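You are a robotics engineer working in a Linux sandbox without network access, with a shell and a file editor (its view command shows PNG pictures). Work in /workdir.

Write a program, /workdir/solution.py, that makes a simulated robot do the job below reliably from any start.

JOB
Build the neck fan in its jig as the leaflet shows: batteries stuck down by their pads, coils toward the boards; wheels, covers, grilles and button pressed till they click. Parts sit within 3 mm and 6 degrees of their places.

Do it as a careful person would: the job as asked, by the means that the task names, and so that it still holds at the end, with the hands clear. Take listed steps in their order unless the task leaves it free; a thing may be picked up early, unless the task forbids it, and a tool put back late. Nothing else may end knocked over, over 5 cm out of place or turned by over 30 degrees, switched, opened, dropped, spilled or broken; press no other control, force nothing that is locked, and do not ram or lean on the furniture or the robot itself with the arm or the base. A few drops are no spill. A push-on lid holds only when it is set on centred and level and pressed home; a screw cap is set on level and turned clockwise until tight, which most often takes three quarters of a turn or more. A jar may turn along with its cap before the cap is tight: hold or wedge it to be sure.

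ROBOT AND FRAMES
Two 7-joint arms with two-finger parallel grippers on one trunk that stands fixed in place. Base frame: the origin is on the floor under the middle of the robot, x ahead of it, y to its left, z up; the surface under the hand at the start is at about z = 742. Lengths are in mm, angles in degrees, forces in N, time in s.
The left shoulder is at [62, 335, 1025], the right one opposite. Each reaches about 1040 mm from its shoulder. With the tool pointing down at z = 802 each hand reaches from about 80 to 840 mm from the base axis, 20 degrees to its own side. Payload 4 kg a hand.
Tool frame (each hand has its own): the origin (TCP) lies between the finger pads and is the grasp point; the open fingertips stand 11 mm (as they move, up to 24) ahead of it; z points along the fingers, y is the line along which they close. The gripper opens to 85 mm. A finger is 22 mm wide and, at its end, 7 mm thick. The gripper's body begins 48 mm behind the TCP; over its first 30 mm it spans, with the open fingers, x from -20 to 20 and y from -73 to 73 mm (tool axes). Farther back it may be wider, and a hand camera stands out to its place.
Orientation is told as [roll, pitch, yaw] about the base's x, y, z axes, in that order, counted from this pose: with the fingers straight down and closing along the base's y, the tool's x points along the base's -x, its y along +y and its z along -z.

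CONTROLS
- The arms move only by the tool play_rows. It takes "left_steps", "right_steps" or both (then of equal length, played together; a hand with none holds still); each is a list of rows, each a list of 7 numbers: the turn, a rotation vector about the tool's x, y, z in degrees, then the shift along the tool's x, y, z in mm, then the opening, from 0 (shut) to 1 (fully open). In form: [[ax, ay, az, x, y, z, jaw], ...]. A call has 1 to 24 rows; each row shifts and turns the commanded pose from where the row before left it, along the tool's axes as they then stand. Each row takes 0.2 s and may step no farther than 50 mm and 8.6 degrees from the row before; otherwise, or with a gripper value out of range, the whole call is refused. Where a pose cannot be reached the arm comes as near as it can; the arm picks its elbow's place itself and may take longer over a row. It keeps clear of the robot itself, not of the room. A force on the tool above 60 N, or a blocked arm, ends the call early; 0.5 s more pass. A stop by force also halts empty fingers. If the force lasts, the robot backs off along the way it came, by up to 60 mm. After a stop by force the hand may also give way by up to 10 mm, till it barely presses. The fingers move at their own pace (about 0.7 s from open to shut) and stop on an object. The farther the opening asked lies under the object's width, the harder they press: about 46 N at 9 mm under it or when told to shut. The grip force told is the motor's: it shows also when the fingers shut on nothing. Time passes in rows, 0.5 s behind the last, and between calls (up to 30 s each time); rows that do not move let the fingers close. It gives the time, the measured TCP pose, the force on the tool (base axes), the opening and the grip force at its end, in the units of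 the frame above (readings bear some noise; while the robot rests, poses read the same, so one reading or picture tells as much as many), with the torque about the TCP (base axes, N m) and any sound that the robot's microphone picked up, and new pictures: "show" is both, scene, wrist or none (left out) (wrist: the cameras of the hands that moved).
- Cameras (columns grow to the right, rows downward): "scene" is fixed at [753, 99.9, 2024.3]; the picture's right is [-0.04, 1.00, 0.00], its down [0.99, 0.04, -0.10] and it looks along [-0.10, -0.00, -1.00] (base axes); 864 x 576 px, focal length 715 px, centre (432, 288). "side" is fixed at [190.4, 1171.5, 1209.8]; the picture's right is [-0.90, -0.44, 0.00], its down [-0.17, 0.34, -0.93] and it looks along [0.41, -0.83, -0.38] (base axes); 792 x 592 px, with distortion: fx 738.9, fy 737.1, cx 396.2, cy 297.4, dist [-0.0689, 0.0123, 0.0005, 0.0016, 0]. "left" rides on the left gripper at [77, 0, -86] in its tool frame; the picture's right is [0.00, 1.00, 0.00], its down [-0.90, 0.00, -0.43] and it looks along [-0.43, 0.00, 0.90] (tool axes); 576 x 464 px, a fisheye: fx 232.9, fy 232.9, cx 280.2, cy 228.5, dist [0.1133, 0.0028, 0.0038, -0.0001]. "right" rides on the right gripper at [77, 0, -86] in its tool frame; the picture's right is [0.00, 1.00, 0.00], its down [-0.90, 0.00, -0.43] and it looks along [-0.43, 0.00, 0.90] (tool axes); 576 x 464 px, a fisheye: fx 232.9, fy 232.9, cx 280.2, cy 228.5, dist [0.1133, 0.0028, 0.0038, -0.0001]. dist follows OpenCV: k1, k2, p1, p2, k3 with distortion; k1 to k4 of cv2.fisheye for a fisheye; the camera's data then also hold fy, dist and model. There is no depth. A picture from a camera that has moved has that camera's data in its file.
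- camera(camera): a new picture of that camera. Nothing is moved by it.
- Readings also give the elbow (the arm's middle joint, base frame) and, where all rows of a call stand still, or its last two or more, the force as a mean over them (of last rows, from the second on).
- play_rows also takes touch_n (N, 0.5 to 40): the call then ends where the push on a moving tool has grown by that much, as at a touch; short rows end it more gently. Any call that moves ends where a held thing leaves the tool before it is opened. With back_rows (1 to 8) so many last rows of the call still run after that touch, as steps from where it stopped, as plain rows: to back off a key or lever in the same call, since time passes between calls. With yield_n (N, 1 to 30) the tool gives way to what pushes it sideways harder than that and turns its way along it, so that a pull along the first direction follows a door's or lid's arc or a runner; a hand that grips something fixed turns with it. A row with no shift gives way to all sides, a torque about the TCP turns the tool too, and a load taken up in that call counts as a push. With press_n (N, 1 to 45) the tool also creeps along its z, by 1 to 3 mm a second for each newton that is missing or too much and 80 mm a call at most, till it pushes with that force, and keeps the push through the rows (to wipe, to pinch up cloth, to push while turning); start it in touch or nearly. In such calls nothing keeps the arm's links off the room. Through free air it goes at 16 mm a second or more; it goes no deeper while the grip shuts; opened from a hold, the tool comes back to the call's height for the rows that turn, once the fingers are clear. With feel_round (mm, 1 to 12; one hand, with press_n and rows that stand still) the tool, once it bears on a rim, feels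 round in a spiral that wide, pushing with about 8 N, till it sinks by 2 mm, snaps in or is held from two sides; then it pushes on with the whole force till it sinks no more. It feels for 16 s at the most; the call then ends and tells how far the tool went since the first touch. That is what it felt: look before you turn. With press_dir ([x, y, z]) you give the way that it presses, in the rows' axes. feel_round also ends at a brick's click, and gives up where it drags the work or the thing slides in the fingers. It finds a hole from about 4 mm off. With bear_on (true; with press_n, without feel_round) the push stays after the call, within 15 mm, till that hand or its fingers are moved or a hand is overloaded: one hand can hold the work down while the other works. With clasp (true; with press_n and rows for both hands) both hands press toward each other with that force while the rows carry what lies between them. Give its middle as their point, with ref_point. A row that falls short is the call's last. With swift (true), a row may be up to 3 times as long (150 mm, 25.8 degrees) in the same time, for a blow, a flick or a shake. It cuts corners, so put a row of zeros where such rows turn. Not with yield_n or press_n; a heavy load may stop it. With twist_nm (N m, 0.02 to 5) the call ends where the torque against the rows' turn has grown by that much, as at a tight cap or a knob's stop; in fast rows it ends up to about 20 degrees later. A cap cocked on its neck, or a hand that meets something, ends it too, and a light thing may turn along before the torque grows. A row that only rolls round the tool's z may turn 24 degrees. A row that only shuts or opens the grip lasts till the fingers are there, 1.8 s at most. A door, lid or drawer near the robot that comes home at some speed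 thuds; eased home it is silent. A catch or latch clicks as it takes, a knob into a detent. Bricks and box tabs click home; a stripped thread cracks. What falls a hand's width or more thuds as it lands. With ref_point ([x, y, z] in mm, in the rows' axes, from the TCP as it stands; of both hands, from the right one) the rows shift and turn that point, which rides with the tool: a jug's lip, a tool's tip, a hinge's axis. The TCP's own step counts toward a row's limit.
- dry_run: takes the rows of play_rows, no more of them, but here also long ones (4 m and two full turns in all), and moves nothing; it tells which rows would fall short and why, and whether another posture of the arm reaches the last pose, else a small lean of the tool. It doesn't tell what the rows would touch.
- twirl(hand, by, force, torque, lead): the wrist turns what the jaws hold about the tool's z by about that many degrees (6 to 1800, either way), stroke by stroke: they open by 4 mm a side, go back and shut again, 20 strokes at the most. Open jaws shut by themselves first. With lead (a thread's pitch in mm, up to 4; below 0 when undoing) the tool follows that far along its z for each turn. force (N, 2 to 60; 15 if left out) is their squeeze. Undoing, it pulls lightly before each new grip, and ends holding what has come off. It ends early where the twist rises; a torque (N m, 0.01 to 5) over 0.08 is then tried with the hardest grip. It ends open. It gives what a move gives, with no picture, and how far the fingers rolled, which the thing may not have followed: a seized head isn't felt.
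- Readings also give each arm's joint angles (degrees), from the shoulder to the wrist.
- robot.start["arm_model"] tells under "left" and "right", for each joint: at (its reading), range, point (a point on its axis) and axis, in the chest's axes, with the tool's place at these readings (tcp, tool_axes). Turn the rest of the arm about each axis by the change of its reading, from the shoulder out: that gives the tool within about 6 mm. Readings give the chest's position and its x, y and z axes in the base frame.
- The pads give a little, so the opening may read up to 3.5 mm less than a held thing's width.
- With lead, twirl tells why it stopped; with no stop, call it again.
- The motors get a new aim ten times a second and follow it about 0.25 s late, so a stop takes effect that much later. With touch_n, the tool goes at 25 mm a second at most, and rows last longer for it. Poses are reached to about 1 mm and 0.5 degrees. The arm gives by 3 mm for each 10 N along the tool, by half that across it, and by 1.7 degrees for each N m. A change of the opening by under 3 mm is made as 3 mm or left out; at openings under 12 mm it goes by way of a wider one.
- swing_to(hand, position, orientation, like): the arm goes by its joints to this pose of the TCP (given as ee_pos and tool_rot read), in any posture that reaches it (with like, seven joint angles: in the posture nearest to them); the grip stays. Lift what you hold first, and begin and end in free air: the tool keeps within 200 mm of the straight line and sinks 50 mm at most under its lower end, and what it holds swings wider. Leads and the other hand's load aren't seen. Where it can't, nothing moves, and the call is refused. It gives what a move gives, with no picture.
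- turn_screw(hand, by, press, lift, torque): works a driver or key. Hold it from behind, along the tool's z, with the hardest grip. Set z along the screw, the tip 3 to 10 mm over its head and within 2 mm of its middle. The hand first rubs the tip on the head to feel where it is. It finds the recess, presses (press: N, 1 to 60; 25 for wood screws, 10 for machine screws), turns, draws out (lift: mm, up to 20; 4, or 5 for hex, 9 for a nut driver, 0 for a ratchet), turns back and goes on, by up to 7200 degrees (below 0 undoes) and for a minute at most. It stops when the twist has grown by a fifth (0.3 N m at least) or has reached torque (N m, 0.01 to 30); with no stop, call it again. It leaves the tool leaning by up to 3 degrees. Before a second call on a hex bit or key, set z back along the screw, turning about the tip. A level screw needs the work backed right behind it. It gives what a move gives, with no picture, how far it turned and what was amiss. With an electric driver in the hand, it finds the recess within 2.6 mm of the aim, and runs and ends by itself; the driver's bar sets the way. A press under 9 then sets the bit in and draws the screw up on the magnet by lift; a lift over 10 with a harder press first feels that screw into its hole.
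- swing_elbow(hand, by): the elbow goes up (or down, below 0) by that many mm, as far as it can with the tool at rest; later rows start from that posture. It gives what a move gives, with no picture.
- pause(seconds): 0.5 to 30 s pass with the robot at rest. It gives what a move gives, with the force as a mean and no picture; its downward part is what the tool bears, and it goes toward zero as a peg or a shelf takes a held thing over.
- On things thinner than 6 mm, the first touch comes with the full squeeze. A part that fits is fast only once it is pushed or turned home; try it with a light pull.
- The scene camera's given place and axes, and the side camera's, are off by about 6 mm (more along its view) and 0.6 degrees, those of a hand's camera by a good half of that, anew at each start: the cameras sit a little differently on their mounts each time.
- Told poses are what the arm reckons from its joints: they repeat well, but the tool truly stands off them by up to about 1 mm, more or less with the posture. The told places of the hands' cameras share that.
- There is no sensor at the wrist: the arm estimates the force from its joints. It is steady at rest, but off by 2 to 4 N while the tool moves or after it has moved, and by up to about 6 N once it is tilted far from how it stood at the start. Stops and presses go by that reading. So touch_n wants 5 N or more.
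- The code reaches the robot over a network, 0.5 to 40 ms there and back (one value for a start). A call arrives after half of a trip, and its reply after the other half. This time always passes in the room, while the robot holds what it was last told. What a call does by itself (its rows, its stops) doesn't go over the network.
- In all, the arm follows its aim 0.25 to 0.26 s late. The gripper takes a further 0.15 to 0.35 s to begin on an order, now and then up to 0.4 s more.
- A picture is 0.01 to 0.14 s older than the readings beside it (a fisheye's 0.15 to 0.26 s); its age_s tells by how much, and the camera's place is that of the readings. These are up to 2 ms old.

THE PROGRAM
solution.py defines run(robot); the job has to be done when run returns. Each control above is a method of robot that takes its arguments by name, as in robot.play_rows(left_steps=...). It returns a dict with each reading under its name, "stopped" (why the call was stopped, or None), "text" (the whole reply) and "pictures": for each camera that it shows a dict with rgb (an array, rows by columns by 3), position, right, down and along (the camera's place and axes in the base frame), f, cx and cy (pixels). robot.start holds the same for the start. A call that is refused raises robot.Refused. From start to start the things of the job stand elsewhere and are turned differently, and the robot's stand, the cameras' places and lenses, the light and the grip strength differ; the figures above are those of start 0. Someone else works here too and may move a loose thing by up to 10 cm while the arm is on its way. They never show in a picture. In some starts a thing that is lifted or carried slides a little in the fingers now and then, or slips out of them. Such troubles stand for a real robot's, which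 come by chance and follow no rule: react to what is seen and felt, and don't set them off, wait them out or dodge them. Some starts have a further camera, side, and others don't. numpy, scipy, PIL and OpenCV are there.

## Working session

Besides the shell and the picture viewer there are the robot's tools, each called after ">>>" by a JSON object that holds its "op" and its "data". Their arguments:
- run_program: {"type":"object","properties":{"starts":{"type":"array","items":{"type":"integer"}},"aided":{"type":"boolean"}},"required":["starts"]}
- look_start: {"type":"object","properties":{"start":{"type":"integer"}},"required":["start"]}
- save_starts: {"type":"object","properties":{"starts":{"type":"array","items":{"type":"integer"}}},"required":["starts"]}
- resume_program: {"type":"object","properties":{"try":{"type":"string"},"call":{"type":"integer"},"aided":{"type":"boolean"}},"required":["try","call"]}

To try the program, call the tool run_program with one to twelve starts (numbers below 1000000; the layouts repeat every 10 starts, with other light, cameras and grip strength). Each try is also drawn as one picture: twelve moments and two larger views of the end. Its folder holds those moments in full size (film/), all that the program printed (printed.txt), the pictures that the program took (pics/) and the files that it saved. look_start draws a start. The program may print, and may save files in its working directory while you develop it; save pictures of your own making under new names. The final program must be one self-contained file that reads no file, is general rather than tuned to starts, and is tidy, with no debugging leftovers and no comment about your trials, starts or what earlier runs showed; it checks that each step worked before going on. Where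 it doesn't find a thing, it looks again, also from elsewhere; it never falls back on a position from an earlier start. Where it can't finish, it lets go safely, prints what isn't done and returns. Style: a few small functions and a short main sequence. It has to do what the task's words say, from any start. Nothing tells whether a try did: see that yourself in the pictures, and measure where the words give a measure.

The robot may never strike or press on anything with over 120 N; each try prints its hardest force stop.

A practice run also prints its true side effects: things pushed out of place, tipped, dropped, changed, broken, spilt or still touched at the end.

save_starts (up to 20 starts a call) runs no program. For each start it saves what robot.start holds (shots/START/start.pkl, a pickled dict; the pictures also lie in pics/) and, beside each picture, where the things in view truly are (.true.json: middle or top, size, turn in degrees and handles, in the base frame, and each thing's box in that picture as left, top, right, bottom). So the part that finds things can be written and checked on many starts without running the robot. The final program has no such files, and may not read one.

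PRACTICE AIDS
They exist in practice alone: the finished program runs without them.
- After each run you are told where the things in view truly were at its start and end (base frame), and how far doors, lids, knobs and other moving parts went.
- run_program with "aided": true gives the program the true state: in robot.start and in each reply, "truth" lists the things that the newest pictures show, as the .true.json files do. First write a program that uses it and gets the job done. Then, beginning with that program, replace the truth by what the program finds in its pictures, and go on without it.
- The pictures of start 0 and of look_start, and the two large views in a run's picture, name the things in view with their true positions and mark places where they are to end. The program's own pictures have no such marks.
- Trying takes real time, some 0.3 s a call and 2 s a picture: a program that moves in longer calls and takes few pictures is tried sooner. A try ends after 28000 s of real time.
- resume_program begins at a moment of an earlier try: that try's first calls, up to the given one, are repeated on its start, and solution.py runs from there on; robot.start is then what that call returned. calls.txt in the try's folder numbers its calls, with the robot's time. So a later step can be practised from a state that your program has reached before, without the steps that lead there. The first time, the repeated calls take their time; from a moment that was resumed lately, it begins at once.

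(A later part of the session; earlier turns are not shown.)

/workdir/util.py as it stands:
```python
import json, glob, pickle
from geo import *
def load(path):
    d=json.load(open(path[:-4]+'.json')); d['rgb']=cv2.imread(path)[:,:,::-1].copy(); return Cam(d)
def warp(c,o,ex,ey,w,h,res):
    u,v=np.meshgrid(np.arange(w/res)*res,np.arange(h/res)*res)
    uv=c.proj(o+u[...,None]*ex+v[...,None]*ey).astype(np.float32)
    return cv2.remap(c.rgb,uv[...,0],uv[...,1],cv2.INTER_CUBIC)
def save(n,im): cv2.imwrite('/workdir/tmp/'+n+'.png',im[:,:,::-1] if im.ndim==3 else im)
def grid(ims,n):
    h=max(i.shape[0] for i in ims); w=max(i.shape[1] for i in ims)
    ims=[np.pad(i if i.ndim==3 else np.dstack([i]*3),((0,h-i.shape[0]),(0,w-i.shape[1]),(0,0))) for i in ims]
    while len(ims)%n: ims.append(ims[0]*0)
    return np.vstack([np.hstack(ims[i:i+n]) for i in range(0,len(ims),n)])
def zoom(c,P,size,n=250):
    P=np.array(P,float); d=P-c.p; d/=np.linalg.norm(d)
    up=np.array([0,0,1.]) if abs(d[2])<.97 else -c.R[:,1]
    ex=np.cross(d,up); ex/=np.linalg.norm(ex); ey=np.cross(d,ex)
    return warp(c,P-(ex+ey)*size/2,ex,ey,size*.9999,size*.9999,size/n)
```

```bash
cd /workdir && cat src/h_bench.py src/i_look.py src/j_plan.py
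```

```text
# ---------------------------------------------------------------- the bench

JIG, JIG_HALF, JIG_HEIGHT = np.vstack(jig_edges()), np.array([132, 124]), 12
FIXED = 0.01  # a spread that lets nothing move


def clearance(tool, opening, points):
    """How far the gripper stays from these points; below zero it would hit one."""
    tip, half = tip_reach(opening), opening / 2
    x, y, z = apply(inverse(tool), points).T
    blocks = [(-11, 11, half + 9, tip), (-12, 12, half + 17, tip - 14), (-20, 20, 73, tip - 38), (-45, 100, 45, -62)]
    return min(np.max([back - x, x - front, abs(y) - wide, z - end], axis=0).min(initial=99)
               for back, front, wide, end in blocks)


class Bench:
    """The hands and what is known of the table, the jig, the leaflet and the parts built in."""

    def __init__(self, robot):
        self.robot, self.hands = robot, [Hand(robot, "left"), Hand(robot, "right")]
        self.height, self.gate, self.scene_mount = 742, 600, np.eye(4)
        self.jig, self.leaflet = None, np.zeros((0, 3))
        self.built = {}  # each part's pose in the jig's axes

    def park(self, *hands):
        for hand in hands:
            if length((hand.pose - hand.home)[:3, 3]) > 20:
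                hand.travel(hand.home, self.height + 100, self.gate)
                if abs(hand.read("joint angles")[2]) > 15:
                    hand.unwind()

    def send(self, hand, pose, **options):
        self.park(*[other for other in self.hands if other is not hand])
        hand.travel(pose, self.height + 100, self.gate, **options)

    def allows(self, hand, pose):
        high = raised(pose, max(self.height + 100 - pose[2, 3], 0))
        return hand.reaches(pose) and hand.reaches(high) and clearance(pose, 60, self.leaflet) > 8

    def nearest_hand(self, point):
        return min(self.hands, key=lambda hand: length(point - hand.shoulder))

    def on_jig(self, points, margin=0):
        return np.all(np.abs(apply(inverse(self.jig), points)[..., :2]) < JIG_HALF + margin, axis=-1)

    def scene(self):
        self.park(*self.hands)
        return View(self.robot.camera(camera="scene")["pictures"]["scene"], self.scene_mount)

    def chart(self, view, centre=(650, 100), half=(450, 800), height=8, step=2):
        if len(self.leaflet):
            view.hide(self.leaflet)
        return Chart(view, (*centre[:2], self.height + height), half, step)


def calibrate(bench, hand, jig):
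    """Finds the jig as this arm reckons it, by touch and sight, and how the hand's camera sits."""
    spot = (-88, 75 * hand.side, 0)
    bench.send(hand, hand.pointing(apply(raised(jig, 150), spot)))
    views = [hand.look()]
    jig, share = fit(jig_edges()[0], views, jig, (30, 30, 15, FIXED, FIXED, 8), (40, 25, 12, 6, 3))
    for x, y, twist in ((-90, 80, -120), (-120, -40, -50), (10, 90, 0), (-120, -20, 50), (-80, 80, 120)):
        bench.send(hand, hand.pointing(apply(jig, (x, y * hand.side, 55)), twist))
        views.append(hand.look())
    jig = fit_mount(JIG, views, jig)[0]
    chart = Chart(views[0], jig[:3, 3], (150, 150), 1)
    bare = chart.share("jig", ring(20))
    spots = apply(jig, [spot, (-35, 85 * hand.side, 0), (-90, 0, 0)])
    spot = max(spots, key=lambda p: round(bare.flat[length(chart.points - p).argmin()], 1))
    bench.send(hand, raised(hand.pointing(spot), 25), jaw=0)
    if share < 0.6 or not hand.touches(raised(hand.pointing(spot), -20)):
        raise Trouble("the jig is not where it seemed")
    jig[2, 3] = apply(hand.pose, [(-11, 0, TIP), (11, 0, TIP)])[:, 2].min() + 0.3
    hand.jig, hand.mount, share = fit_mount(JIG, views, jig)
    log('cal', hand.name, six(hand.jig), hand.mount[:3, 3], turn_of(hand.mount), share)  #dbg
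    hand.go(raised(hand.pose, 50))
    hand.go(jaw=WIDE)
    if share < 0.6:
        raise Trouble(f"the {hand.name} camera does not make out the jig")


def survey(bench):
    """Finds the jig, the table's height and the leaflet, and sets the cameras right."""
    for hand in bench.hands:
        hand.unwind()
    scene = bench.scene()
    chart = bench.chart(scene, height=JIG_HEIGHT, step=4)
    jig = chart.spots([("jig", box(-132, 132, -124, 124))], range(-30, 31, 3))[0][1]
    for hand in bench.hands:
        calibrate(bench, hand, jig)
        jig = bench.jig = hand.jig.copy()
        bench.height = jig[2, 3] - JIG_HEIGHT
    seen = fit(jig_edges()[0], [scene], jig, (30, 30, FIXED, FIXED, FIXED, 1), (14, 8, 4, 2))[0]
    scene.pose = jig @ inverse(seen) @ scene.pose
    bench.scene_mount = inverse(scene.told) @ scene.pose
    fits = [fit(leaflet_edges(), [scene], jig @ flat(172, y, -JIG_HEIGHT), (30, 60, FIXED, FIXED, FIXED, 8),
                (25, 15, 8, 4, 2)) for y in (-150, -75, 0, 75, 150)]
    leaflet = max(fits, key=lambda found: found[1])[0]
    log('leaflet', six(inverse(jig) @ leaflet), [f[1] for f in fits])  #dbg
    front = [(x, y, x * LEAFLET_SLOPE) for x in np.linspace(0, LEAFLET_DEPTH, 24) for y in np.linspace(-1, 1, 29)]
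    back = [(x, y, z) for x in range(0, 241, 15) for y in (-1, 1) for z in range(0, 251, 15) if z < x * LEAFLET_SLOPE]
    bench.leaflet = apply(leaflet, np.array(front + back) * (1, LEAFLET_HALF, 1))
    bench.gate = bench.leaflet[:, 0].min() - 110


# ---------------------------------------------------------------- looking for a part

@dataclass
class Sighting:
    pose: np.ndarray
    hand: Hand
    views: list


def close_views(bench, hand, point):
    """Pictures of a point from three sides, each taken when it is asked for."""
    for twist in (0, 55, -55):
        for back in (60, 90, 120, 150, 180):
            pose = hand.pointing(apply(flat(*point, hand.bearing(point)), (-back, 0, 0)) * (1, 1, 0)
                                 + (0, 0, bench.height + 76), twist)
            if bench.allows(hand, pose):
                bench.send(hand, pose, jaw=WIDE)
                yield hand.look()
                break


def spots_of(bench, part, view, **area):
    """Where a picture may show this part lying loose, the likeliest place first."""
    level = 0.6 * part.height
    spots = bench.chart(view, height=level, **area).spots(part.patches, part.yaws)
    twins = [bench.jig @ pose for other, pose in bench.built.items() if other.name == part.name]
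    log('   spots', part.title, [(round(float(s), 2), *p[:2, 3].round().tolist()) for s, p in spots if s > .1])  #dbg
    return [raised(pose, -level) for score, pose in spots
            if score > 0.15 and all(length((pose - twin)[:2, 3]) > 30 for twin in twins)]


def measure(part, views, pose, reaches=(8, 5, 3, 2)):
    """The part's pose near the given one, level unless a tilt fits clearly better, and the share found."""
    turn = FIXED if part.symmetry == ROUND else 6
    level = fit(part.edges, views, levelled(pose), (5, 5, 5, FIXED, FIXED, turn), reaches)
    tilted = fit(part.edges, views, pose, (5, 5, 5, FIXED if part.name == "battery" else 6, 6, turn), reaches)
    return tilted if tilted[1] > level[1] + 0.1 else level


def coil_forward(pose, views):
    """The battery's pose with its x toward the end that shows the red coil."""
    def redness(end):
        points = apply(end, list(itertools.product((34.5, 35.5, 36.5), (-2, 0, 2), (8, 10, 12, 14))))
        colours = [cv2.remap(view.rgb, view.project(points)[None].astype(np.float32), None, cv2.INTER_LINEAR)[0]
                   for view in views]
        return np.maximum(np.array(colours, float) @ (1, -1, 0), 0).mean()

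    log('   coil', redness(pose), redness(pose @ flat(yaw=180)))  #dbg
    return max(pose, pose @ flat(yaw=180), key=redness)


def inspect(bench, hand, part, guess, follow=True):
    """Looks closely for the part round a guess; None if it is not there."""
    point, half = apply(guess, part.middle), 125 + length(part.outline - part.middle[:2]).max()
    more = close_views(bench, hand, point)
    views = list(itertools.islice(more, 1))
    spots = spots_of(bench, part, views[0], centre=point, half=(half, half), step=half / 140) if views else []
    for spot in sorted(spots[:3], key=lambda spot: length(apply(spot, part.middle) - point) > 45):
        if length((apply(spot, part.middle) - point)[:2]) > 45:
            return inspect(bench, hand, part, spot, follow=False) if follow else None
        views += more
        up = views[0].pose[:3, 3] - apply(spot, part.middle)
        heights = (0, 12, 24, 36, 46) if bench.on_jig(point, 40) else (0,)
        pose, share = max((measure(part, views, frame(up * z / up[2]) @ spot) for z in heights), key=lambda f: f[1])
        log('  seen', part.title, hand.name, six(pose) - [0, 0, bench.height, 0, 0, 0], share)  #dbg
        keep('seen', part, views, pose)  #dbg
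        if share > 0.6:
            return Sighting(coil_forward(pose, views) if part.name == "battery" else pose, hand, views)
    return None


def guesses(bench, part):
    """Places worth a close look: from the scene camera first, then from a sweep with the hands' cameras."""
    spots = spots_of(bench, part, bench.scene())
    pair = part.name in ("motor", "wheel", "window plate", "battery")
    yield from sorted(spots[:1 + pair], key=lambda pose: pose[1, 3], reverse=part.side == "left") + spots[1 + pair:4]
    for x, y in ((760, 620), (760, 330), (430, 620), (430, 250), (600, 50), (430, -100), (760, -120), (760, -420),
                 (430, -420)):
        point = np.array([min(x, bench.gate + 60), y, bench.height + 170])
        hand = bench.nearest_hand(point)
        bench.send(hand, hand.pointing(point - (60, 0, 0)), jaw=WIDE)
        yield from spots_of(bench, part, hand.look(), centre=(x + 50, y), half=(280, 280), step=1.5)[:2]


def find(bench, part, hints):
    for guess in itertools.chain(hints, guesses(bench, part)):
        sighting = inspect(bench, bench.nearest_hand(apply(guess, part.middle)), part, guess)
        if sighting:
            return sighting
    raise Lost(f"the {part.title} is nowhere to be seen the right way up")


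def obstacles(bench, part, sighting):
    """Points on top of whatever else lies round a part."""
    chart = Chart(sighting.views[0], apply(sighting.pose, part.middle), (110, 110), 2)
    own = apply(sighting.pose, np.c_[part.outline, np.full(len(part.outline), part.middle[2])])
    corners = [np.round((own - chart.points[0, 0])[:, :2] / chart.step).astype(np.int32)]
    taken = cv2.morphologyEx(np.uint8(chart.bench & (chart.colours["mat"] == 0)), cv2.MORPH_OPEN, np.ones((2, 2)))
    cv2.polylines(cv2.fillPoly(taken, corners, 0), corners, True, 0, 7)
    points = chart.points[taken > 0]
    points[:, 2] = bench.height + JIG_HEIGHT * bench.on_jig(points, 4) + 20 * (chart.colours["jig"][taken > 0] == 0)
    return points


# ---------------------------------------------------------------- choosing a grasp

PITCHES = (0, 8, -8, 16, -16, 24, 32, 40, 48)


@dataclass
class Grasp:
    cost: float
    hand: Hand
    grip: np.ndarray  # the tool's pose in the part's axes
    turn: float  # the part's turn in its seat; None if it first has to be set down elsewhere


def base_of(bench, part):
    """The contour and the pose in the jig's axes of what this part is set on."""
    for other, pose in bench.built.items():
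        if (other.name, other.side) == (part.base, part.side):
            return other.edges, pose
    return JIG, np.eye(4)


def seat_of(bench, hand, part, turn=0):
    return hand.jig @ base_of(bench, part)[1] @ flat(*part.seat, turn)


def grip_on(part, x, y, heading, pitch, tips):
    """The tool's pose in the part's axes; the more it leans, the nearer the pads' low corner is to the middle."""
    corner = np.copysign(11, pitch)
    return (flat(x, y, tips, heading) @ DOWN @ frame((-corner * np.exp(-abs(pitch) / 25), 0, 0), (0, pitch, 0))
            @ flat(corner, 0, -tip_reach(part.width)))


def grasps(bench, part, pose, direct):
    """The grasps within reach; direct ones also let the same hand set the part in."""
    for hand, (x, y, heading), pitch in itertools.product(bench.hands, part.grips, PITCHES):
        if direct and abs(pitch) > part.pitch:
            continue
        grip = grip_on(part, x, y, heading, pitch, part.tips if direct else min(part.tips, 3))
        turn = -part.symmetry * round(heading / part.symmetry) if direct else None
        tools = [pose @ grip] + ([seat_of(bench, hand, part, turn) @ grip] if direct else [])
        if all(bench.allows(hand, tool) for tool in tools):
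            strain = sum((hand.polar(tool)[5] / 80) ** 2 + ((hand.polar(tool)[1] - 520) / 150) ** 2 for tool in tools)
            yield Grasp(abs(pitch) + strain + abs(y) / 5 + (0 if direct else 40), hand, grip, turn)


def choose_grasp(bench, part, sighting, ways=(True, False)):
    around = obstacles(bench, part, sighting)

    def cost(grasp):
        return grasp.cost + 15 * max(2 - clearance(sighting.pose @ grasp.grip, part.width + 10, around), 0)

    options = [grasp for direct in ways for grasp in grasps(bench, part, sighting.pose, direct)]
    if not options:
        raise Lost(f"the {part.title} lies out of reach")
    g = min(options, key=cost); log('  grasp', g.hand.name, 'turn', g.turn, 'cost', g.cost, cost(g), g.hand.polar(sighting.pose @ g.grip))  #dbg
    return min(options, key=cost)


def free_place(bench, part, grasp):
    """A pose on the bare mat that this grasp reaches and from which the part can be taken to its seat."""
    chart = bench.chart(bench.scene(), height=0)
    room = chart.step * cv2.distanceTransform(np.uint8(chart.colours["mat"]), cv2.DIST_L2, 3)
    footprint = np.c_[part.outline, 0 * part.outline[:, 0]]
    points = chart.points[::8, ::8][room[::8, ::8] > 40]
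    points = points[np.argsort(length(points[:, :2] - (500, bench.jig[1, 3] / 2)))]
    for margin, point, twist in itertools.product((40, 25), points, (0, 30, -30, 60, -60, 90, -90)):
        yaw = grasp.hand.bearing(point) + twist - yaw_of(grasp.grip @ DOWN)
        pose = flat(*point, yaw) @ flat(*-part.middle[:2])
        cells = (apply(pose, footprint) - chart.points[0, 0])[:, 1::-1].T / chart.step
        if (map_coordinates(room, cells, order=0).min() > margin and bench.allows(grasp.hand, pose @ grasp.grip)
                and all(any(grasps(bench, part, pose @ flat(yaw=end), True))
                        for end in ((0, 180) if part.name == "battery" else (0,)))):
            return pose
    raise Trouble(f"there is no room to set the {part.title} down")
```

```bash
cd /workdir && cat src/k_work.py; cat dbg.py build.sh; cat dev.py
```

```text
# ---------------------------------------------------------------- handling a part

def pick(bench, part, sighting, grasp):
    """Takes the part up; returns its pose in the tool's axes."""
    hand = grasp.hand
    if hand is not sighting.hand:
        again = measure(part, list(close_views(bench, hand, apply(sighting.pose, part.middle))), sighting.pose)[0]
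        sighting = Sighting(again, hand, [])
    bench.send(hand, raised(sighting.pose @ grasp.grip, 32), jaw=WIDE)
    spread = (3, 3, 0.2, FIXED, FIXED, FIXED if part.symmetry == ROUND else 1)
    view = hand.look()
    pose, share = fit(part.edges, [view], sighting.pose, spread, (4, 3, 2))
    log('  last look', six(inverse(sighting.pose) @ pose), share)  #dbg
    keep('pre', part, [view], pose)  #dbg
    if share < 0.4:
        raise Trouble(f"the {part.title} is no longer where it was")
    hand.settle(raised(pose @ grasp.grip, part.height), jaw=part.width + 10)
    if hand.touches(pose @ grasp.grip) and hand.pose[2, 3] > (pose @ grasp.grip)[2, 3] + 1.5:
        raise Trouble(f"the fingers do not get round the {part.title}")
    hand.settle(pose @ grasp.grip)
    hand.go(jaw=part.width - 9)
    log('  grip', hand.read("opening"), hand.read("grasp_force"), six(inverse(pose @ grasp.grip) @ hand.pose), hand.read("ft_force"))  #dbg
    if not -4 < hand.read("opening") - part.width < 2.5:
        hand.go(jaw=part.width + 10)
        raise Trouble(f"the fingers missed the {part.title}")
    hand.go(raised(hand.aim, 30), step=12)
    return inverse(grasp.grip)


def fit_held(part, views, held):
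    """The part's pose in the tool's axes as these pictures show it, and the share found."""
    pads = flat(z=tip_reach(part.width) - 3)

    def slid(x):
        return pads @ frame(x[:3], x[3:6]) @ inverse(pads) @ held

    spread = (2, 0.5, 0.5, 0.3, 1.5, FIXED if part.symmetry == ROUND else 2)
    x, share = adjust(part.edges, views, lambda x, view: view.tool @ slid(x), np.zeros(6), spread, (8, 5, 3, 2))
    log('  held', x, share)  #dbg
    keep('held', part, views, views[0].tool @ slid(x), held)  #dbg
    return slid(x), share


def aim(bench, hand, part, held, turn):
    """Brings the part over its seat, looking at both; returns the tool's pose with the part seated."""
    hover = raised(seat_of(bench, hand, part, turn) @ inverse(held), max(part.entry + 8, 30 - part.seat[2]))
    aside = hand.jig @ flat(y=-apply(inverse(hand.jig), apply(hover, (-30, 0, 70)))[1], z=12) @ inverse(hand.jig) @ hover
    views = []
    for pose in ([aside] if bench.allows(hand, aside) else []) + [hover]:
        bench.send(hand, pose)
        views.append(hand.look())
        fit_held(part, views[-1:], held)  #dbg
    held, share = fit_held(part, views, held)
    for view in views:
        view.hide(apply(view.tool @ held, part.edges[:, :3] + 2 * part.edges[:, 3:6]))
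    edges, pose = base_of(bench, part)
    base, share = fit(edges, views, hand.jig @ pose, (1, 1, 0.3, FIXED, FIXED, 0.5), (4, 3, 2))
    log('  base', six(inverse(hand.jig @ pose) @ base), share)  #dbg
    keep('base', part, views, base, edges)  #dbg
    return base @ flat(*part.seat, turn) @ inverse(held)


def lower(hand, part, seated):
    """Lowers the part into its seat, trying a little to each side where it bears on something."""
    stop = 22.6 - part.tips - part.seat[2] if part.name == "wheel" else -2
    proud = stop + 1 if part.name == "wheel" else 3.5 if part.clicks else 1.2
    shifts = np.vstack([[(0, 0)], ring(0.9)[:-1:8], ring(1.8)[4::8]])
    hand.settle(raised(seated, max(part.entry + 6, 26 - part.seat[2])))
    if hand.touches(raised(seated, part.entry + 2)):
        raise Trouble(f"something is in the way of the {part.title}")
    for shift in shifts:
        hand.settle(flat(*shift, part.entry + 1) @ seated)
        met = hand.touches(flat(*shift, stop) @ seated)
        log('  lower', shift, met, (hand.pose - seated)[:3, 3], turn_of(hand.pose @ inverse(seated)), hand.read("ft_force"))  #dbg
        if hand.pose[2, 3] - seated[2, 3] < proud:
            return
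    raise Trouble(f"the {part.title} does not go into its seat")


def release(hand, part):
    hand.go(jaw=part.width + 4)
    hand.go(raised(hand.pose, 30), step=12)


def press(bench, hand, part, seat):
    """Presses the part home with shut fingers; tells whether it clicked."""
    for x, y in part.presses:
        point = apply(seat, (x, y, part.height))
        top = hand.pointing(point, wrap(yaw_of(hand.jig) - hand.bearing(point)))
        bench.send(hand, raised(top, 20), jaw=0)
        hand.settle(raised(top, 10))
        hand.touches(raised(top, -4))
        hand.aim, clicked = hand.pose, False
        for _ in range(16):
            log('  press', (hand.pose - top)[:3, 3], hand.read("ft_force"))  #dbg
            missing = (0, 0, 54 if part.clicks else 32) - hand.read("ft_force")
            clicked = "click" in hand.reading["text"]
            if clicked or missing[2] < 3:
                break
            hand.move(frame(np.clip(-missing / (6, 6, 3), -4, 4)) @ hand.aim, step=2)
        hand.robot.pause(seconds=2)
        hand.go(raised(top, 20), step=12)
        if clicked:
            return True
    return False


def check(bench, hand, part, seat):
    """The part's pose in the jig's axes, once pictures show it in its seat."""
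    views = list(close_views(bench, hand, apply(seat, part.middle)))
    pose, share = measure(part, views, seat, (5, 3, 2))
    off = inverse(seat) @ pose
    log('  CHECK', part.title, six(off), share, six(inverse(hand.jig) @ pose))  #dbg
    keep('check', part, views, pose)  #dbg
    return inverse(hand.jig) @ pose


def move_aside(bench, part, sighting, grasp):
    """Sets the part down on the bare mat within easy reach; returns that place."""
    place, hand = free_place(bench, part, grasp), grasp.hand
    held = pick(bench, part, sighting, grasp)
    bench.send(hand, raised(place @ inverse(held), 15))
    hand.touches(raised(place @ inverse(held), -4))
    log('  set down', six(place), (hand.pose @ held - place)[:3, 3], hand.read("joint angles"))  #dbg
    release(hand, part)
    return place


def build_in(bench, part):
    hints = []
    for _ in range(6):
        try:
            sighting = find(bench, part, hints)
            hints = [sighting.pose]
            grasp = choose_grasp(bench, part, sighting)
            if grasp.turn is None:
                hints = [move_aside(bench, part, sighting, grasp)]
                continue
            hand = grasp.hand
            held = pick(bench, part, sighting, grasp)
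            try:
                lower(hand, part, aim(bench, hand, part, held, grasp.turn))
            finally:
                release(hand, part)
            seat = seat_of(bench, hand, part)
            log('  clicked', press(bench, hand, part, seat))
            bench.built[part] = check(bench, hand, part, seat)
            return
        except Trouble as trouble:
            print(f"{part.title}: {trouble}")
            log('  TROUBLE', trouble)  #dbg
            if 'seat' in str(trouble) or 'in the way' in str(trouble): break  #dbg
    raise Lost(f"the {part.title} could not be built in")


def clear_batteries(bench):
    """Moves any battery that lies on the jig or against another thing to the bare mat."""
    for guess in spots_of(bench, BATTERY, bench.scene())[:2]:
        sighting = inspect(bench, bench.nearest_hand(guess[:3, 3]), BATTERY, guess)
        if sighting:
            near = np.abs(apply(inverse(sighting.pose), obstacles(bench, BATTERY, sighting)))
            if np.sum((near[:, 0] < 46) & (near[:, 1] < 21)) > 10:
                move_aside(bench, BATTERY, sighting, choose_grasp(bench, BATTERY, sighting, ways=(False,)))


def run(robot):
    bench = Bench(robot)
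    try:
        survey(bench)
        clear_batteries(bench)
        for part in PARTS:
            log('PART', part.title); checkpoint(bench)  #dbg
            build_in(bench, part)
    except (Trouble, Lost, robot.Refused) as trouble:
        print(f"Stopped: {trouble}.")
    bench.park(*bench.hands)
    missing = [part.title for part in PARTS if part not in bench.built]
    print("Not done: " + ", ".join(missing) if missing else "The neck fan is built.")


import pickle as _pk, time as _tm
np.set_printoptions(suppress=True, linewidth=220, precision=2)
_D = dict(n=0, t=0, out=None, keep=[], pics=[])
def six(T): return np.r_[T[:3,3],turn_of(flat(yaw=-yaw_of(T))@T)[:2],yaw_of(T)]
def log(*a):
    print(f"[{_D['n']} {_D['t']:.0f}s]", *[round(float(v),2) if isinstance(v,(float,np.floating)) else v for v in a], file=_D['out'], flush=True)
def keep(tag, part, views, pose, extra=None):
    _D['keep'].append(dict(tag=tag, part=part.title, n=_D['n'], pose=pose, extra=extra, views=[([i for i,p in enumerate(_D['pics']) if p['rgb'] is v.rgb][0], inverse(v.told)@v.pose, v.tool, v.opening) for v in views]))
def checkpoint(b):
    _pk.dump(dict(n=_D['n'], b={k:v for k,v in vars(b).items() if k not in('robot','hands','built')}, built={p.title:v for p,v in b.built.items()},
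        hands=[{k:v for k,v in vars(h).items() if k!='robot'} for h in b.hands]), open(f"cp{len(b.built)}.pkl",'wb'))
class _Spy:
    def __init__(s, r): s._r=r; s.start={k:v for k,v in r.start.items() if k!='pictures'}; s.Refused=r.Refused
    def __getattr__(s, k):
        def f(**kw):
            _D['n']+=1
            r=getattr(s._r,k)(**kw); _D['t']=r.get('t',_D['t'])
            for c,p in (r.get('pictures') or {}).items(): p['truth']=r.get('truth'); p['n']=_D['n']; p['cam']=c; _D['pics'].append(p)
            snd=[l for l in r['text'].splitlines() if any(w in l.lower() for w in('sound','click','thud','crack','hear'))]
            if snd: log('  SOUND', snd, [(k,r[k]) for k in r if 'sound' in k or 'hear' in k])
            if r.get('stopped') and 'as much as was asked' not in r['stopped']: log('  STOP', r['stopped'])
            return r
        return f
_run=run
RESUME=None
def run(robot):
    _D['out']=open('out.txt','w'); t0=_tm.time()
    if RESUME:
        C=_pk.load(open(RESUME,'rb')); _D['n']=C['n']; g=globals(); bi=build_in
        def sv(b):
            vars(b).update(C['b']); b.built={p:C['built'][p.title] for p in PARTS if p.title in C['built']}
            for h,d in zip(b.hands,C['hands']): vars(h).update(d)
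        g['survey']=sv; g['clear_batteries']=lambda b:None; g['build_in']=lambda b,p: None if p in b.built else bi(b,p)
    try: _run(_Spy(robot))
    finally:
        log('END real', round(_tm.time()-t0), 'cpu', round(_tm.process_time()), 'pics', len(_D['pics']))
        _pk.dump(dict(keep=_D['keep'], pics=[{k:v for k,v in p.items() if k!='rgb'} for p in _D['pics']]), open('keep.pkl','wb'))
#!/bin/sh
# build.sh            debug build;  build.sh resume RUN N  debug build from checkpoint N;  build.sh final
cd /workdir
if [ "$1" = final ]; then cat src/*.py | grep -v '#dbg' > solution.py
else cat src/*.py dbg.py > solution.py
  if [ "$1" = resume ]; then sed -i "s|^RESUME=None|RESUME='/workdir/runs/$2/cp$3.pkl'|" solution.py; python3 -c "import pickle;print('call',pickle.load(open('/workdir/runs/$2/cp$3.pkl','rb'))['n'])"; shift 3; fi
  for f in "$@"; do cat $f >> solution.py; done
fi
python3 -c "exec(open('solution.py').read())" && wc -l solution.py
import glob,pickle,json,sys
for f in sorted(glob.glob('/workdir/src/[a-y]*.py')): exec(compile(open(f).read(),f,'exec'))
import util
from scipy.optimize import least_squares
def soft(m,s): return np.sign(m)*np.sqrt(np.log1p((m/s)**2))*min(1,s/.7)
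from util import save,grid
np.set_printoptions(suppress=True,linewidth=200,precision=2)
def toolpose(l):
    T=np.eye(4); T[:3,3],T[:3,:3]=l['pose']; return T
def views13():
    L=pickle.load(open('/workdir/runs/004_start13/log.pkl','rb')); X=pickle.load(open('/workdir/tmp/cal13.pkl','rb'))
    return [View(L[0]['pic'])]+[View(l['pic'],frame(X[l['hand']][:3],X[l['hand']][3:]),toolpose(l),85) for l in L[1:]]
def show(v,items,n=400,margin=15):
    px=[visible_contour(e,p,v)[1] for e,p in items]; al=np.vstack(px)
    if not len(al): return np.zeros((n,n,3),np.uint8)
    c=(al.min(0)+al.max(0))/2; s=n/((al.max(0)-al.min(0)).max()+2*margin)
    A=np.array([[s,0,n/2-s*c[0]],[0,s,n/2-s*c[1]]]); im=cv2.warpAffine(v.rgb,A,(n,n),flags=cv2.INTER_CUBIC)
    for p,col in zip(px,[(255,0,255),(0,255,255),(255,255,0)]*9):
        for q in p: cv2.circle(im,tuple(np.round((A[:,:2]@q+A[:,2])*8).astype(int)),5,col,-1,cv2.LINE_AA,3)
    return im
def six(T): return np.r_[T[:3,3],turn_of(flat(yaw=-yaw_of(T))@T)[:2],yaw_of(T)]
def refine(groups,V,pose,shift=True):
    for gi,g in enumerate(groups):
        def mod(x):
            e=g.copy(); e[:,:3]+=e[:,3:6]*x[0]; e[:,2]+=(x[1]+x[2])/2 if g[0,6] else x[1]; e[:,6]+=(x[2]-x[1])/2 if g[0,6] else 0; e[:,7]+=x[2] if g[0,7] else 0; e[:,:2]+=x[3:5]*shift; return e
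        x=np.zeros(5)
        for reach in (4,3,2):
            M=[(v,v.sees(apply(pose,contour(mod(x),pose,v)[0])),match(mod(x),pose,v,reach)) for v in V]
            def res(x,raw=False):
                r=[];w=[]
                for v,s,m in M:
                    m.points=contour(mod(x),pose,v)[0][s]; r.append(m.misses(pose)); w.append(m.weights*(length(apply(pose,g[s,:3])-v.pose[:3,3])<190))
                r,w=np.concatenate(r),np.concatenate(w)
                return (r,w) if raw else np.r_[w*soft(r,reach/4),x*.3]
            x=least_squares(res,x,max_nfev=12).x
        r,w=res(x,True); print(f'  g{gi} at',g[0,:3],'dn,dzb,dzt,dx,dy',x,'med',np.median(abs(r[w>0])).round(2),'w',w[w>0].mean().round(2))

def truepose(t):
    n=t['name']; P=flat(*t['centre'][:2],t['foot_top_z'][0],t['yaw']); s=1 if 'right' in n else -1
    if 'shell' in n: return P@flat(yaw=90)@flat(-69.4,-5.6*s)
    if 'band' in n: return P@flat(0,-19,0,90)
    if 'board' in n: return P@flat(yaw=90)
    if 'battery' in n: return P@flat(-1.5)
    return P
def logs(pat='007_*'):
    for f in sorted(glob.glob(f'/workdir/runs/{pat}/log.pkl')): yield f.split('/')[-2],pickle.load(open(f,'rb'))
def vw(l,mount=np.eye(4)): return View(l['pic'],mount,l.get('tool'),l.get('opening'))
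def ortho(v,P,size,n):
    g=np.linspace(-size/2,size/2,n); X,Y=np.meshgrid(g,-g)
    return cv2.remap(v.rgb,v.project(apply(P,np.dstack([X,Y,0*X]))).astype(np.float32),None,cv2.INTER_CUBIC)
COL=dict(mat=(0,70,0),lime=(0,255,0),jig=(120,70,30),pale=(255,255,255),blue=(0,120,255),navy=(120,0,255),yellow=(255,255,0),red=(255,0,0))
def classes(ch):
    im=np.zeros(ch.bench.shape+(3,),np.uint8); im[~ch.bench]=60
    for k,c in COL.items(): im[ch.colours[k]>0]=c
    return im.transpose(1,0,2)[::-1,::-1].copy()
class Run:
    def __init__(s,name):
        s.dir=sorted(glob.glob('/workdir/runs/'+name))[-1]; D=pickle.load(open(s.dir+'/keep.pkl','rb')); s.keep,s.pics=D['keep'],D['pics']
        s.files=sorted([f for f in glob.glob(s.dir+'/pics/*.png') if not f.split('/')[-1].startswith('000_')],key=lambda f:int(f.split('/')[-1].split('_')[0]))[-len(s.pics):]
        assert len(s.files)==len(s.pics),(len(s.files),len(s.pics))
    def pic(s,i): return dict(s.pics[i],rgb=cv2.imread(s.files[i])[:,:,::-1].copy())
    def views(s,k): return [View(s.pic(i),m,t,o) for i,m,t,o in k['views']]
    def get(s,tag,part=''): return [k for k in s.keep if k['tag']==tag and part in k['part']]
PT={p.title:p for p in PARTS}
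def label(im,t): im=np.ascontiguousarray(im); cv2.putText(im,t,(3,14),0,.45,(255,255,0),1); return im
def showk(r,k,n=400,which=slice(None)):
    e=k['extra'] if k['tag']=='base' else PT[k['part']].edges
    return [label(show(v,[(e,k['pose'] if k['tag']!='held' else v.tool@inverse(k['views'][0][2])@k['pose'])],n),f"{k['tag']} {k['part']} {k['n']}") for v in r.views(k)[which]]
```

```bash
cd /workdir && cat runs/008_start17/out.txt | head -150
```

```text
[18 46s] cal left [636.15  16.42 745.37  -0.    -0.     1.72] [-1.28  2.33 -0.24] [ 0.15  0.55 -0.51] 0.8
[37 85s] cal right [635.82  16.21 745.95  -0.    -0.     1.4 ] [-3.71  3.72  3.47] [ 0.01 -0.01 -0.53] 0.83
[39 88s] leaflet [176.18 -14.39 -12.     0.    -0.     2.92] [np.float64(0.4980047958008055), np.float64(0.538159696344685), np.float64(0.8533333333333334), np.float64(0.5883249186873895), np.float64(0.3885153841986042)]
[42 94s]    spots right battery [(0.64, 806.0, -486.0), (0.62, 466.0, -242.0), (0.44, 814.0, -508.0), (0.44, 488.0, -236.0), (0.44, 444.0, -248.0), (0.41, 798.0, -464.0)]
[44 102s]    spots right battery [(0.78, 806.0, -486.0), (0.51, 813.0, -508.0), (0.5, 800.0, -464.0), (0.28, 821.0, -528.0), (0.28, 790.0, -445.0), (0.22, 784.0, -480.0)]
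[48 108s]   seen right battery right [ 806.39 -485.91    1.9     0.     -0.    107.56] 0.89
[48 108s]    coil 18.84 0.0
[50 112s]    spots right battery [(0.84, 468.0, -242.0), (0.51, 447.0, -248.0), (0.51, 490.0, -236.0), (0.28, 426.0, -256.0), (0.27, 512.0, -231.0), (0.22, 485.0, -258.0)]
[54 120s]   seen right battery right [ 467.71 -241.96    0.56   -0.     -0.     15.57] 1.0
[54 120s]    coil 0.0 21.17
[54 120s] PART right shell
[56 124s]    spots right shell [(0.32, 666.0, 346.0), (0.28, 444.0, -436.0), (0.28, 458.0, -414.0), (0.26, 706.0, -142.0), (0.25, 670.0, -286.0), (0.25, 730.0, -122.0)]
[58 135s]    spots right shell [(0.32, 664.0, 349.0), (0.21, 646.0, 202.0), (0.16, 627.0, 221.0), (0.12, 609.0, 203.0)]
[62 145s]   seen right shell left [ 659.31  350.89   -4.44   -0.     -0.   -164.51] 0.07
[64 147s]    spots right shell [(0.25, 645.0, 208.0), (0.22, 674.0, 345.0), (0.14, 591.0, 213.0), (0.12, 615.0, 195.0), (0.12, 646.0, 179.0), (0.12, 539.0, 301.0)]
[68 156s]   seen right shell left [ 649.92  209.04   35.53    0.      0.   -149.82] 0.09
[71 165s]    spots right shell [(0.48, 450.0, -414.0), (0.29, 438.0, -434.0), (0.21, 468.0, -401.0), (0.16, 442.0, -393.0), (0.11, 551.0, -342.0)]
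[75 174s]   seen right shell right [ 452.88 -419.01    0.28    0.     -0.    -53.17] 0.99
[75 174s]   grasp right turn 0 cost 0.93 0.93 [-17.5  447.77 761.52  -0.    -0.   -35.67]
[77 176s]   last look [-0.08 -0.87 -0.35  0.   -0.   -0.19] 0.99
[89 187s]   grip 43.2 0.0 [-0.05  0.4   0.57 -0.1  -0.5  -0.16] [-1.1  0.1  0.3]
[90 188s]   TROUBLE the fingers missed the right shell
[92 190s]    spots right shell [(0.21, 561.0, -321.0)]
[94 195s]    spots right shell [(0.36, 518.0, -371.0), (0.29, 513.0, -400.0), (0.19, 541.0, -369.0), (0.17, 666.0, -276.0), (0.17, 565.0, -315.0), (0.13, 568.0, -338.0)]
[98 204s]   seen right shell right [ 520.99 -376.73    0.1     0.     -0.    -55.65] 0.99
[98 204s]   grasp right turn 0 cost 0.83 0.83 [-10.77 502.   761.35  -0.    -0.   -44.88]
[100 206s]   last look [-1.19 -1.39 -0.95  0.    0.   -0.01] 0.99
[112 218s]   grip 49.9 26.0 [-0.15 -0.67 -1.2  -0.    0.2   0.05] [-2.2 -0.8  3.4]
[115 222s]   held [-3.   -1.02  1.24  0.07 -3.75  1.   -0.01] 0.63
[117 224s]   held [-3.04 -0.96  1.13  0.06 -3.82  0.95 -0.02] 0.63
[117 224s]   held [-3.28 -0.64  2.53  0.26 -3.2   0.83 -0.01] 0.62
[117 224s]   base [ 0.68 -0.45  0.09 -0.   -0.    0.24] 0.52
[129 234s]   lower [0. 0.] False [0.55 0.75 0.48] [0.27 0.31 0.43] [-2.2  0.7  3.6]
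[131 237s]   clicked False
[137 245s]   CHECK right shell [ 0.86 -2.44  0.18  0.   -0.    1.14] 0.93 [-81.14 -77.44   0.18   0.    -0.     1.14]
[137 245s] PART left shell
[140 253s]    spots left shell [(0.51, 630.0, 196.0), (0.3, 680.0, -292.0), (0.29, 516.0, 330.0), (0.27, 600.0, -54.0), (0.25, 620.0, 176.0), (0.25, 522.0, 286.0)]
[142 264s]    spots left shell [(0.5, 634.0, 196.0), (0.23, 629.0, 221.0), (0.2, 620.0, 177.0), (0.19, 548.0, 315.0), (0.18, 494.0, 185.0), (0.16, 553.0, 183.0)]
[146 274s]   seen left shell left [ 628.82  196.2     0.98    0.     -0.   -170.11] 0.98
[146 274s]   grasp left turn None cost 40.11 130.38 [-15.65 532.4  758.23  -0.    -0.    25.54]
[150 285s]   last look [ 0.05  0.57 -0.57 -0.    0.    0.11] 1.0
[162 297s]   grip 49.6 26.6 [-0.01  0.43 -1.04  0.3   0.2  -0.2 ] [ 0.7 -0.7 -0.7]
[165 303s]   set down [ 432.56 -116.45  733.95    0.      0.    130.41] [0.35 0.23 1.56] [ 32.4  53.4 -31.1  89.   34.6  47.5 -27.6]
[171 318s]    spots left shell [(0.48, 436.0, -122.0), (0.23, 412.0, -127.0), (0.23, 451.0, -102.0), (0.16, 459.0, -127.0)]
[175 327s]   seen left shell right [ 433.38 -116.76    0.07   -0.     -0.    130.09] 1.0
[175 327s]   grasp right turn 0 cost 3.27 3.27 [ 37.34 423.46 761.32   0.     0.    92.75]
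[178 333s]   last look [-0.66 -0.44 -0.14 -0.   -0.   -0.05] 0.99
[188 343s]   grip 49.9 25.9 [ 0.11 -0.4  -0.52 -0.2  -0.6   0.03] [-2.5  0.5  3.4]
[191 350s]   held [ 0.17  1.82  1.22  0.08 -2.69 -1.08 -0.03] 0.63
[193 351s]   held [ 0.34  1.74  1.18  0.08 -2.87 -1.1  -0.02] 0.61
[193 351s]   held [ 0.2   1.56  2.45  0.08 -2.17 -0.99 -0.01] 0.6
[193 351s]   base [-0.96 -0.58 -0.7   0.   -0.    0.04] 0.66
[205 361s]   lower [0. 0.] False [ 0.17 -0.32 -0.97] [-0.05  0.47 -0.06] [-1.1 -0.5  3. ]
[207 364s]   clicked False
[213 372s]   CHECK left shell [-0.2   0.78  0.44  0.    0.   -0.52] 0.99 [-82.2   75.78   0.44   0.     0.    -0.52]
[213 372s] PART right motor
[216 380s]    spots right motor [(0.87, 492.0, 488.0), (0.86, 826.0, -302.0), (0.75, 572.0, -14.0), (0.58, 512.0, 126.0), (0.57, 520.0, 428.0), (0.54, 516.0, -100.0)]
[218 386s]    spots right motor [(0.91, 826.0, -302.0), (0.3, 695.0, -301.0), (0.22, 695.0, -278.0), (0.11, 703.0, -380.0), (0.11, 735.0, -186.0)]
[222 393s]   seen right motor right [ 825.63 -302.05   -0.99    0.     -0.      0.  ] 0.73
[222 393s]   grasp right turn None cost 58.68 58.68 [  2.06 764.33 762.13   3.58 -15.59  12.94]
[227 404s]   last look [ 1.95 -1.19  0.04 -0.    0.   -0.  ] 0.72
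[239 415s]   grip 13.6 35.5 [ 0.    0.13  0.7  -0.2   0.3   0.  ] [-1.9  1.1 -1.4]
[242 422s]   set down [440.   -28.   733.95   0.     0.    23.48] [ 0.51 -0.7  -1.54] [ 31.8  40.7  -9.  115.4  33.8  10.1 -32. ]
[246 426s]    spots right motor [(0.91, 439.0, -30.0), (0.45, 521.0, -101.0), (0.38, 522.0, -10.0), (0.34, 566.0, -97.0), (0.29, 520.0, 20.0), (0.29, 566.0, -41.0)]
[250 433s]   seen right motor right [438.83 -29.46  -1.3    0.    -0.     0.  ] 0.72
[250 433s]   grasp right turn -45 cost 0.25 0.25 [ 38.43 483.56 760.23  -0.    -0.     6.57]
[252 436s]   last look [ 0.25  1.35  0.   -0.    0.    0.  ] 0.72
[264 446s]   grip 13.9 36.4 [ 0.09 -0.07  0.43  0.1  -0.5  -0.1 ] [-2.9  1.1 -0.3]
[267 450s]   held [-1.12  0.79  0.13 -0.    1.13  0.   -0.16] 0.63
[269 451s]   held [-1.1   0.37 -0.01  0.01  0.12 -0.   -0.03] 0.43
[269 451s]   held [-1.14  0.71  0.17 -0.03  0.77  0.   -0.17] 0.51
[269 451s]   base [-0.03 -0.08 -1.66 -0.   -0.   -0.25] 0.92
[281 462s]   lower [0. 0.] False [0.64 0.12 0.49] [-0.22 -0.07  0.01] [-2.2 -0.2  4.2]
[283 464s]   clicked False
[289 472s]   CHECK right motor [ 0.78  0.62 -1.01 -0.    0.   -0.  ] 0.77 [-80.38 -76.8    1.17   0.     0.     1.14]
[289 472s] PART left motor
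[292 480s]    spots left motor [(0.87, 492.0, 488.0), (0.73, 574.0, -16.0), (0.63, 512.0, 126.0), (0.6, 522.0, 426.0), (0.58, 516.0, -100.0), (0.52, 518.0, 38.0)]
[294 484s]    spots left motor [(0.9, 492.0, 487.0), (0.49, 522.0, 425.0), (0.24, 579.0, 359.0), (0.23, 605.0, 366.0)]
[298 490s]   seen left motor left [492.5  487.12   0.15  -0.    -0.    -0.  ] 0.72
[298 490s]   grasp left turn 345 cost 0.31 0.31 [ 19.97 460.15 761.68  -0.    -0.    -4.97]
[300 493s]   last look [ 0.03 -0.47 -0.01 -0.    0.   -0.  ] 0.72
[312 503s]   grip 13.9 34.5 [-0.62  1.03 -0.23 -0.1  -0.4  -0.3 ] [ 0.4 -1.5 -0.7]
[315 508s]   held [ 1.68 -0.58  0.33 -0.02  0.7  -0.   -0.18] 0.66
[317 510s]   held [ 0.99 -1.08  0.19  0.   -0.08 -0.   -0.09] 0.44
[317 510s]   held [ 1.21 -0.97  0.41 -0.01  0.56  0.   -0.23] 0.57
[317 510s]   base [ 0.07  0.34 -0.39  0.   -0.    0.23] 0.85
[329 522s]   lower [0. 0.] True [-0.21 -0.25  0.59] [0.29 0.25 0.07] [ 0.6 -0.7  0.8]
[331 524s]   clicked False
[337 532s]   CHECK left motor [-0.92 -0.39  0.54 -0.   -0.   -0.  ] 0.77 [-83.12  75.4    2.97   0.     0.    -0.52]
[337 532s] PART right wheel
[340 540s]    spots right wheel [(0.77, 418.0, 48.0), (0.73, 728.0, 278.0), (0.2, 440.0, 48.0), (0.19, 726.0, 256.0), (0.19, 706.0, 276.0), (0.18, 396.0, 48.0)]
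[342 545s]    spots right wheel [(0.84, 419.0, 49.0), (0.19, 403.0, 65.0), (0.18, 398.0, 42.0), (0.18, 426.0, 70.0), (0.18, 426.0, 28.0), (0.17, 441.0, 52.0)]
[346 551s]   seen right wheel left [418.81  48.75   1.66  -0.     0.     0.  ] 0.9
[346 551s]   grasp right turn -45 cost 0.19 0.19 [ 46.55 521.72 766.3   -0.     0.    -1.55]
[357 574s]   last look [ 0.61  0.84  0.14 -0.    0.    0.  ] 0.94
[369 584s]   grip 40.0 34.6 [ 0.28  0.39 -0.55 -0.2   0.3  -0.1 ] [-3.1  1.3  1.6]
[372 588s]   held [-0.81  0.62  0.23  0.05 -0.01  0.   -0.05] 0.72
[374 589s]   held [-0.99  0.07  0.17  0.07  0.1  -0.   -0.01] 0.8
[374 589s]   held [-1.02  0.34  0.34  0.09 -0.04  0.   -0.03] 0.75
[374 589s]   base [ 0.08  1.27 -0.34  0.    0.   -0.01] 0.76
[386 598s]   lower [0. 0.] False [-0.5   0.21  8.48] [-0.01 -0.06  0.27] [-3.1  0.   0.1]
[395 607s]   press [ 0.2  -0.11  1.33] [-3.7 -0.2  1.1]
[396 608s]   press [-0.2  -0.01  1.13] [-3.4  0.2  6. ]
[397 610s]   press [0.   0.09 1.03] [-3.9 -0.8 12.1]
[398 611s]   SOUND ['heard: snap'] [('heard', 'snap')]
[398 611s]   press [ 0.1  -0.11 -0.47] [-5.1 -1.3 15.7]
[399 612s]   press [ 0.    0.09 -0.57] [-5.7 -2.1 22.2]
[400 613s]   press [ 0.    0.19 -0.57] [-6.1 -2.9 28.4]
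[401 614s]   press [ 0.    0.19 -0.67] [-6.8 -2.5 34.1]
[402 615s]   press [ 0.    0.29 -0.67] [-6.8 -2.9 38.5]
[403 616s]   press [-0.1   0.29 -0.67] [-6.2 -3.2 44.3]
[404 617s]   press [-0.2   0.29 -0.67] [-6.5 -2.8 48.5]
[405 618s]   press [-0.2   0.39 -0.67] [-6.3 -3.1 51.4]
[407 622s]   clicked False
[413 630s]   CHECK right wheel [-1.72  0.89  0.64 -0.    0.   -0.  ] 0.92 [-82.88 -76.58   5.82   0.     0.     1.14]
[413 630s] PART left wheel
[416 636s]    spots left wheel [(0.73, 728.0, 278.0), (0.33, 544.0, -64.0), (0.25, 566.0, -64.0), (0.2, 554.0, -44.0), (0.19, 728.0, 256.0), (0.19, 706.0, 276.0)]
[418 641s]    spots left wheel [(0.85, 727.0, 277.0), (0.18, 720.0, 298.0), (0.18, 743.0, 293.0), (0.18, 743.0, 261.0), (0.18, 720.0, 256.0), (0.18, 705.0, 280.0)]
[422 648s]   seen left wheel left [727.77 276.94   2.78  -0.    -0.    -0.  ] 0.9
[422 648s]   grasp left turn 0 cost 1.15 1.15 [ -4.54 669.87 767.43  -0.    -0.     4.54]
[424 651s]   last look [ 0.97 -0.67 -0.07  0.   -0.   -0.  ] 0.93
[436 662s]   grip 32.5 0.0 [ 0.07  0.07 -1.54 -0.2   0.4   0.1 ] [-0.4 -1.7  1.8]
[437 664s]   TROUBLE the fingers missed the left wheel
[439 665s]    spots left wheel [(0.85, 727.0, 275.0), (0.19, 719.0, 296.0), (0.18, 705.0, 278.0), (0.18, 741.0, 291.0), (0.18, 748.0, 268.0), (0.18, 719.0, 254.0)]
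[443 672s]   seen left wheel left [727.33 275.36   1.95  -0.    -0.     0.  ] 0.88
[443 672s]   grasp left turn 0 cost 1.15 1.15 [ -4.68 669.56 766.59  -0.    -0.     4.68]
[445 674s]   last look [ 2.19 -0.22  0.11  0.    0.    0.  ] 0.92
[456 684s]   grip 32.5 0.5 [ 0.48 -0.36 -2.   -0.4  -0.   -0.1 ] [ 1.8 -1.2  2.4]
[457 685s]   TROUBLE the fingers missed the left wheel
[459 687s]    spots left wheel [(0.84, 727.0, 273.0), (0.19, 712.0, 258.0), (0.18, 735.0, 252.0), (0.18, 707.0, 281.0), (0.18, 748.0, 281.0), (0.17, 724.0, 295.0)]
[463 693s]   seen left wheel left [727.89 272.82   1.67  -0.    -0.    -0.  ] 0.89
[463 693s]   grasp left turn 0 cost 1.16 1.16 [ -4.89 670.33 766.32  -0.    -0.     4.89]
[465 697s]   last look [ 0.85 -0.37 -0.03  0.   -0.    0.  ] 0.91
[477 708s]   grip 38.9 26.1 [-0.04  0.34 -0.11  0.   -0.   -0.  ] [ 1.7 -1.1 -1. ]
[480 712s]   held [ 0.16 -0.54  0.52 -0.01  0.67  0.   -0.1 ] 0.68
[482 714s]   held [ 0.22 -0.44  0.27 -0.01  1.12  0.   -0.06] 0.68
[482 714s]   held [ 0.06 -0.5   0.59 -0.03  0.74  0.   -0.09] 0.68
[482 714s]   base [-1.05 -0.95 -0.49 -0.   -0.    0.52] 0.88
[494 723s]   lower [0. 0.] False [0.39 0.56 8.6 ] [-0.23  0.05 -0.31] [ 0.8 -1.4  0.1]
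[503 732s]   press [0.08 0.59 1.16] [-0.8 -0.7  1.2]
[504 733s]   press [0.18 0.09 0.96] [-1.2  1.1  7.9]
[505 734s]   press [0.38 0.09 0.86] [-1.4  1.2 13.9]
[506 735s]   SOUND ['heard: snap'] [('heard', 'snap')]
[506 735s]   press [ 0.38 -0.01 -0.04] [-2.8  2.2 18.5]
[507 736s]   press [ 0.28 -0.01 -0.04] [-3.2  2.9 23.7]
[508 737s]   press [ 0.28 -0.01 -0.04] [-4.8  3.2 30.5]
[509 738s]   press [ 0.18  0.09 -0.04] [-5.   3.4 36.8]
[510 739s]   press [ 0.08  0.09 -0.04] [-4.9  3.5 42.9]
[511 740s]   press [ 0.18  0.09 -0.14] [-7.   4.7 49.9]
[512 741s]   press [ 0.08  0.09 -0.14] [-5.   3.6 51.1]
```

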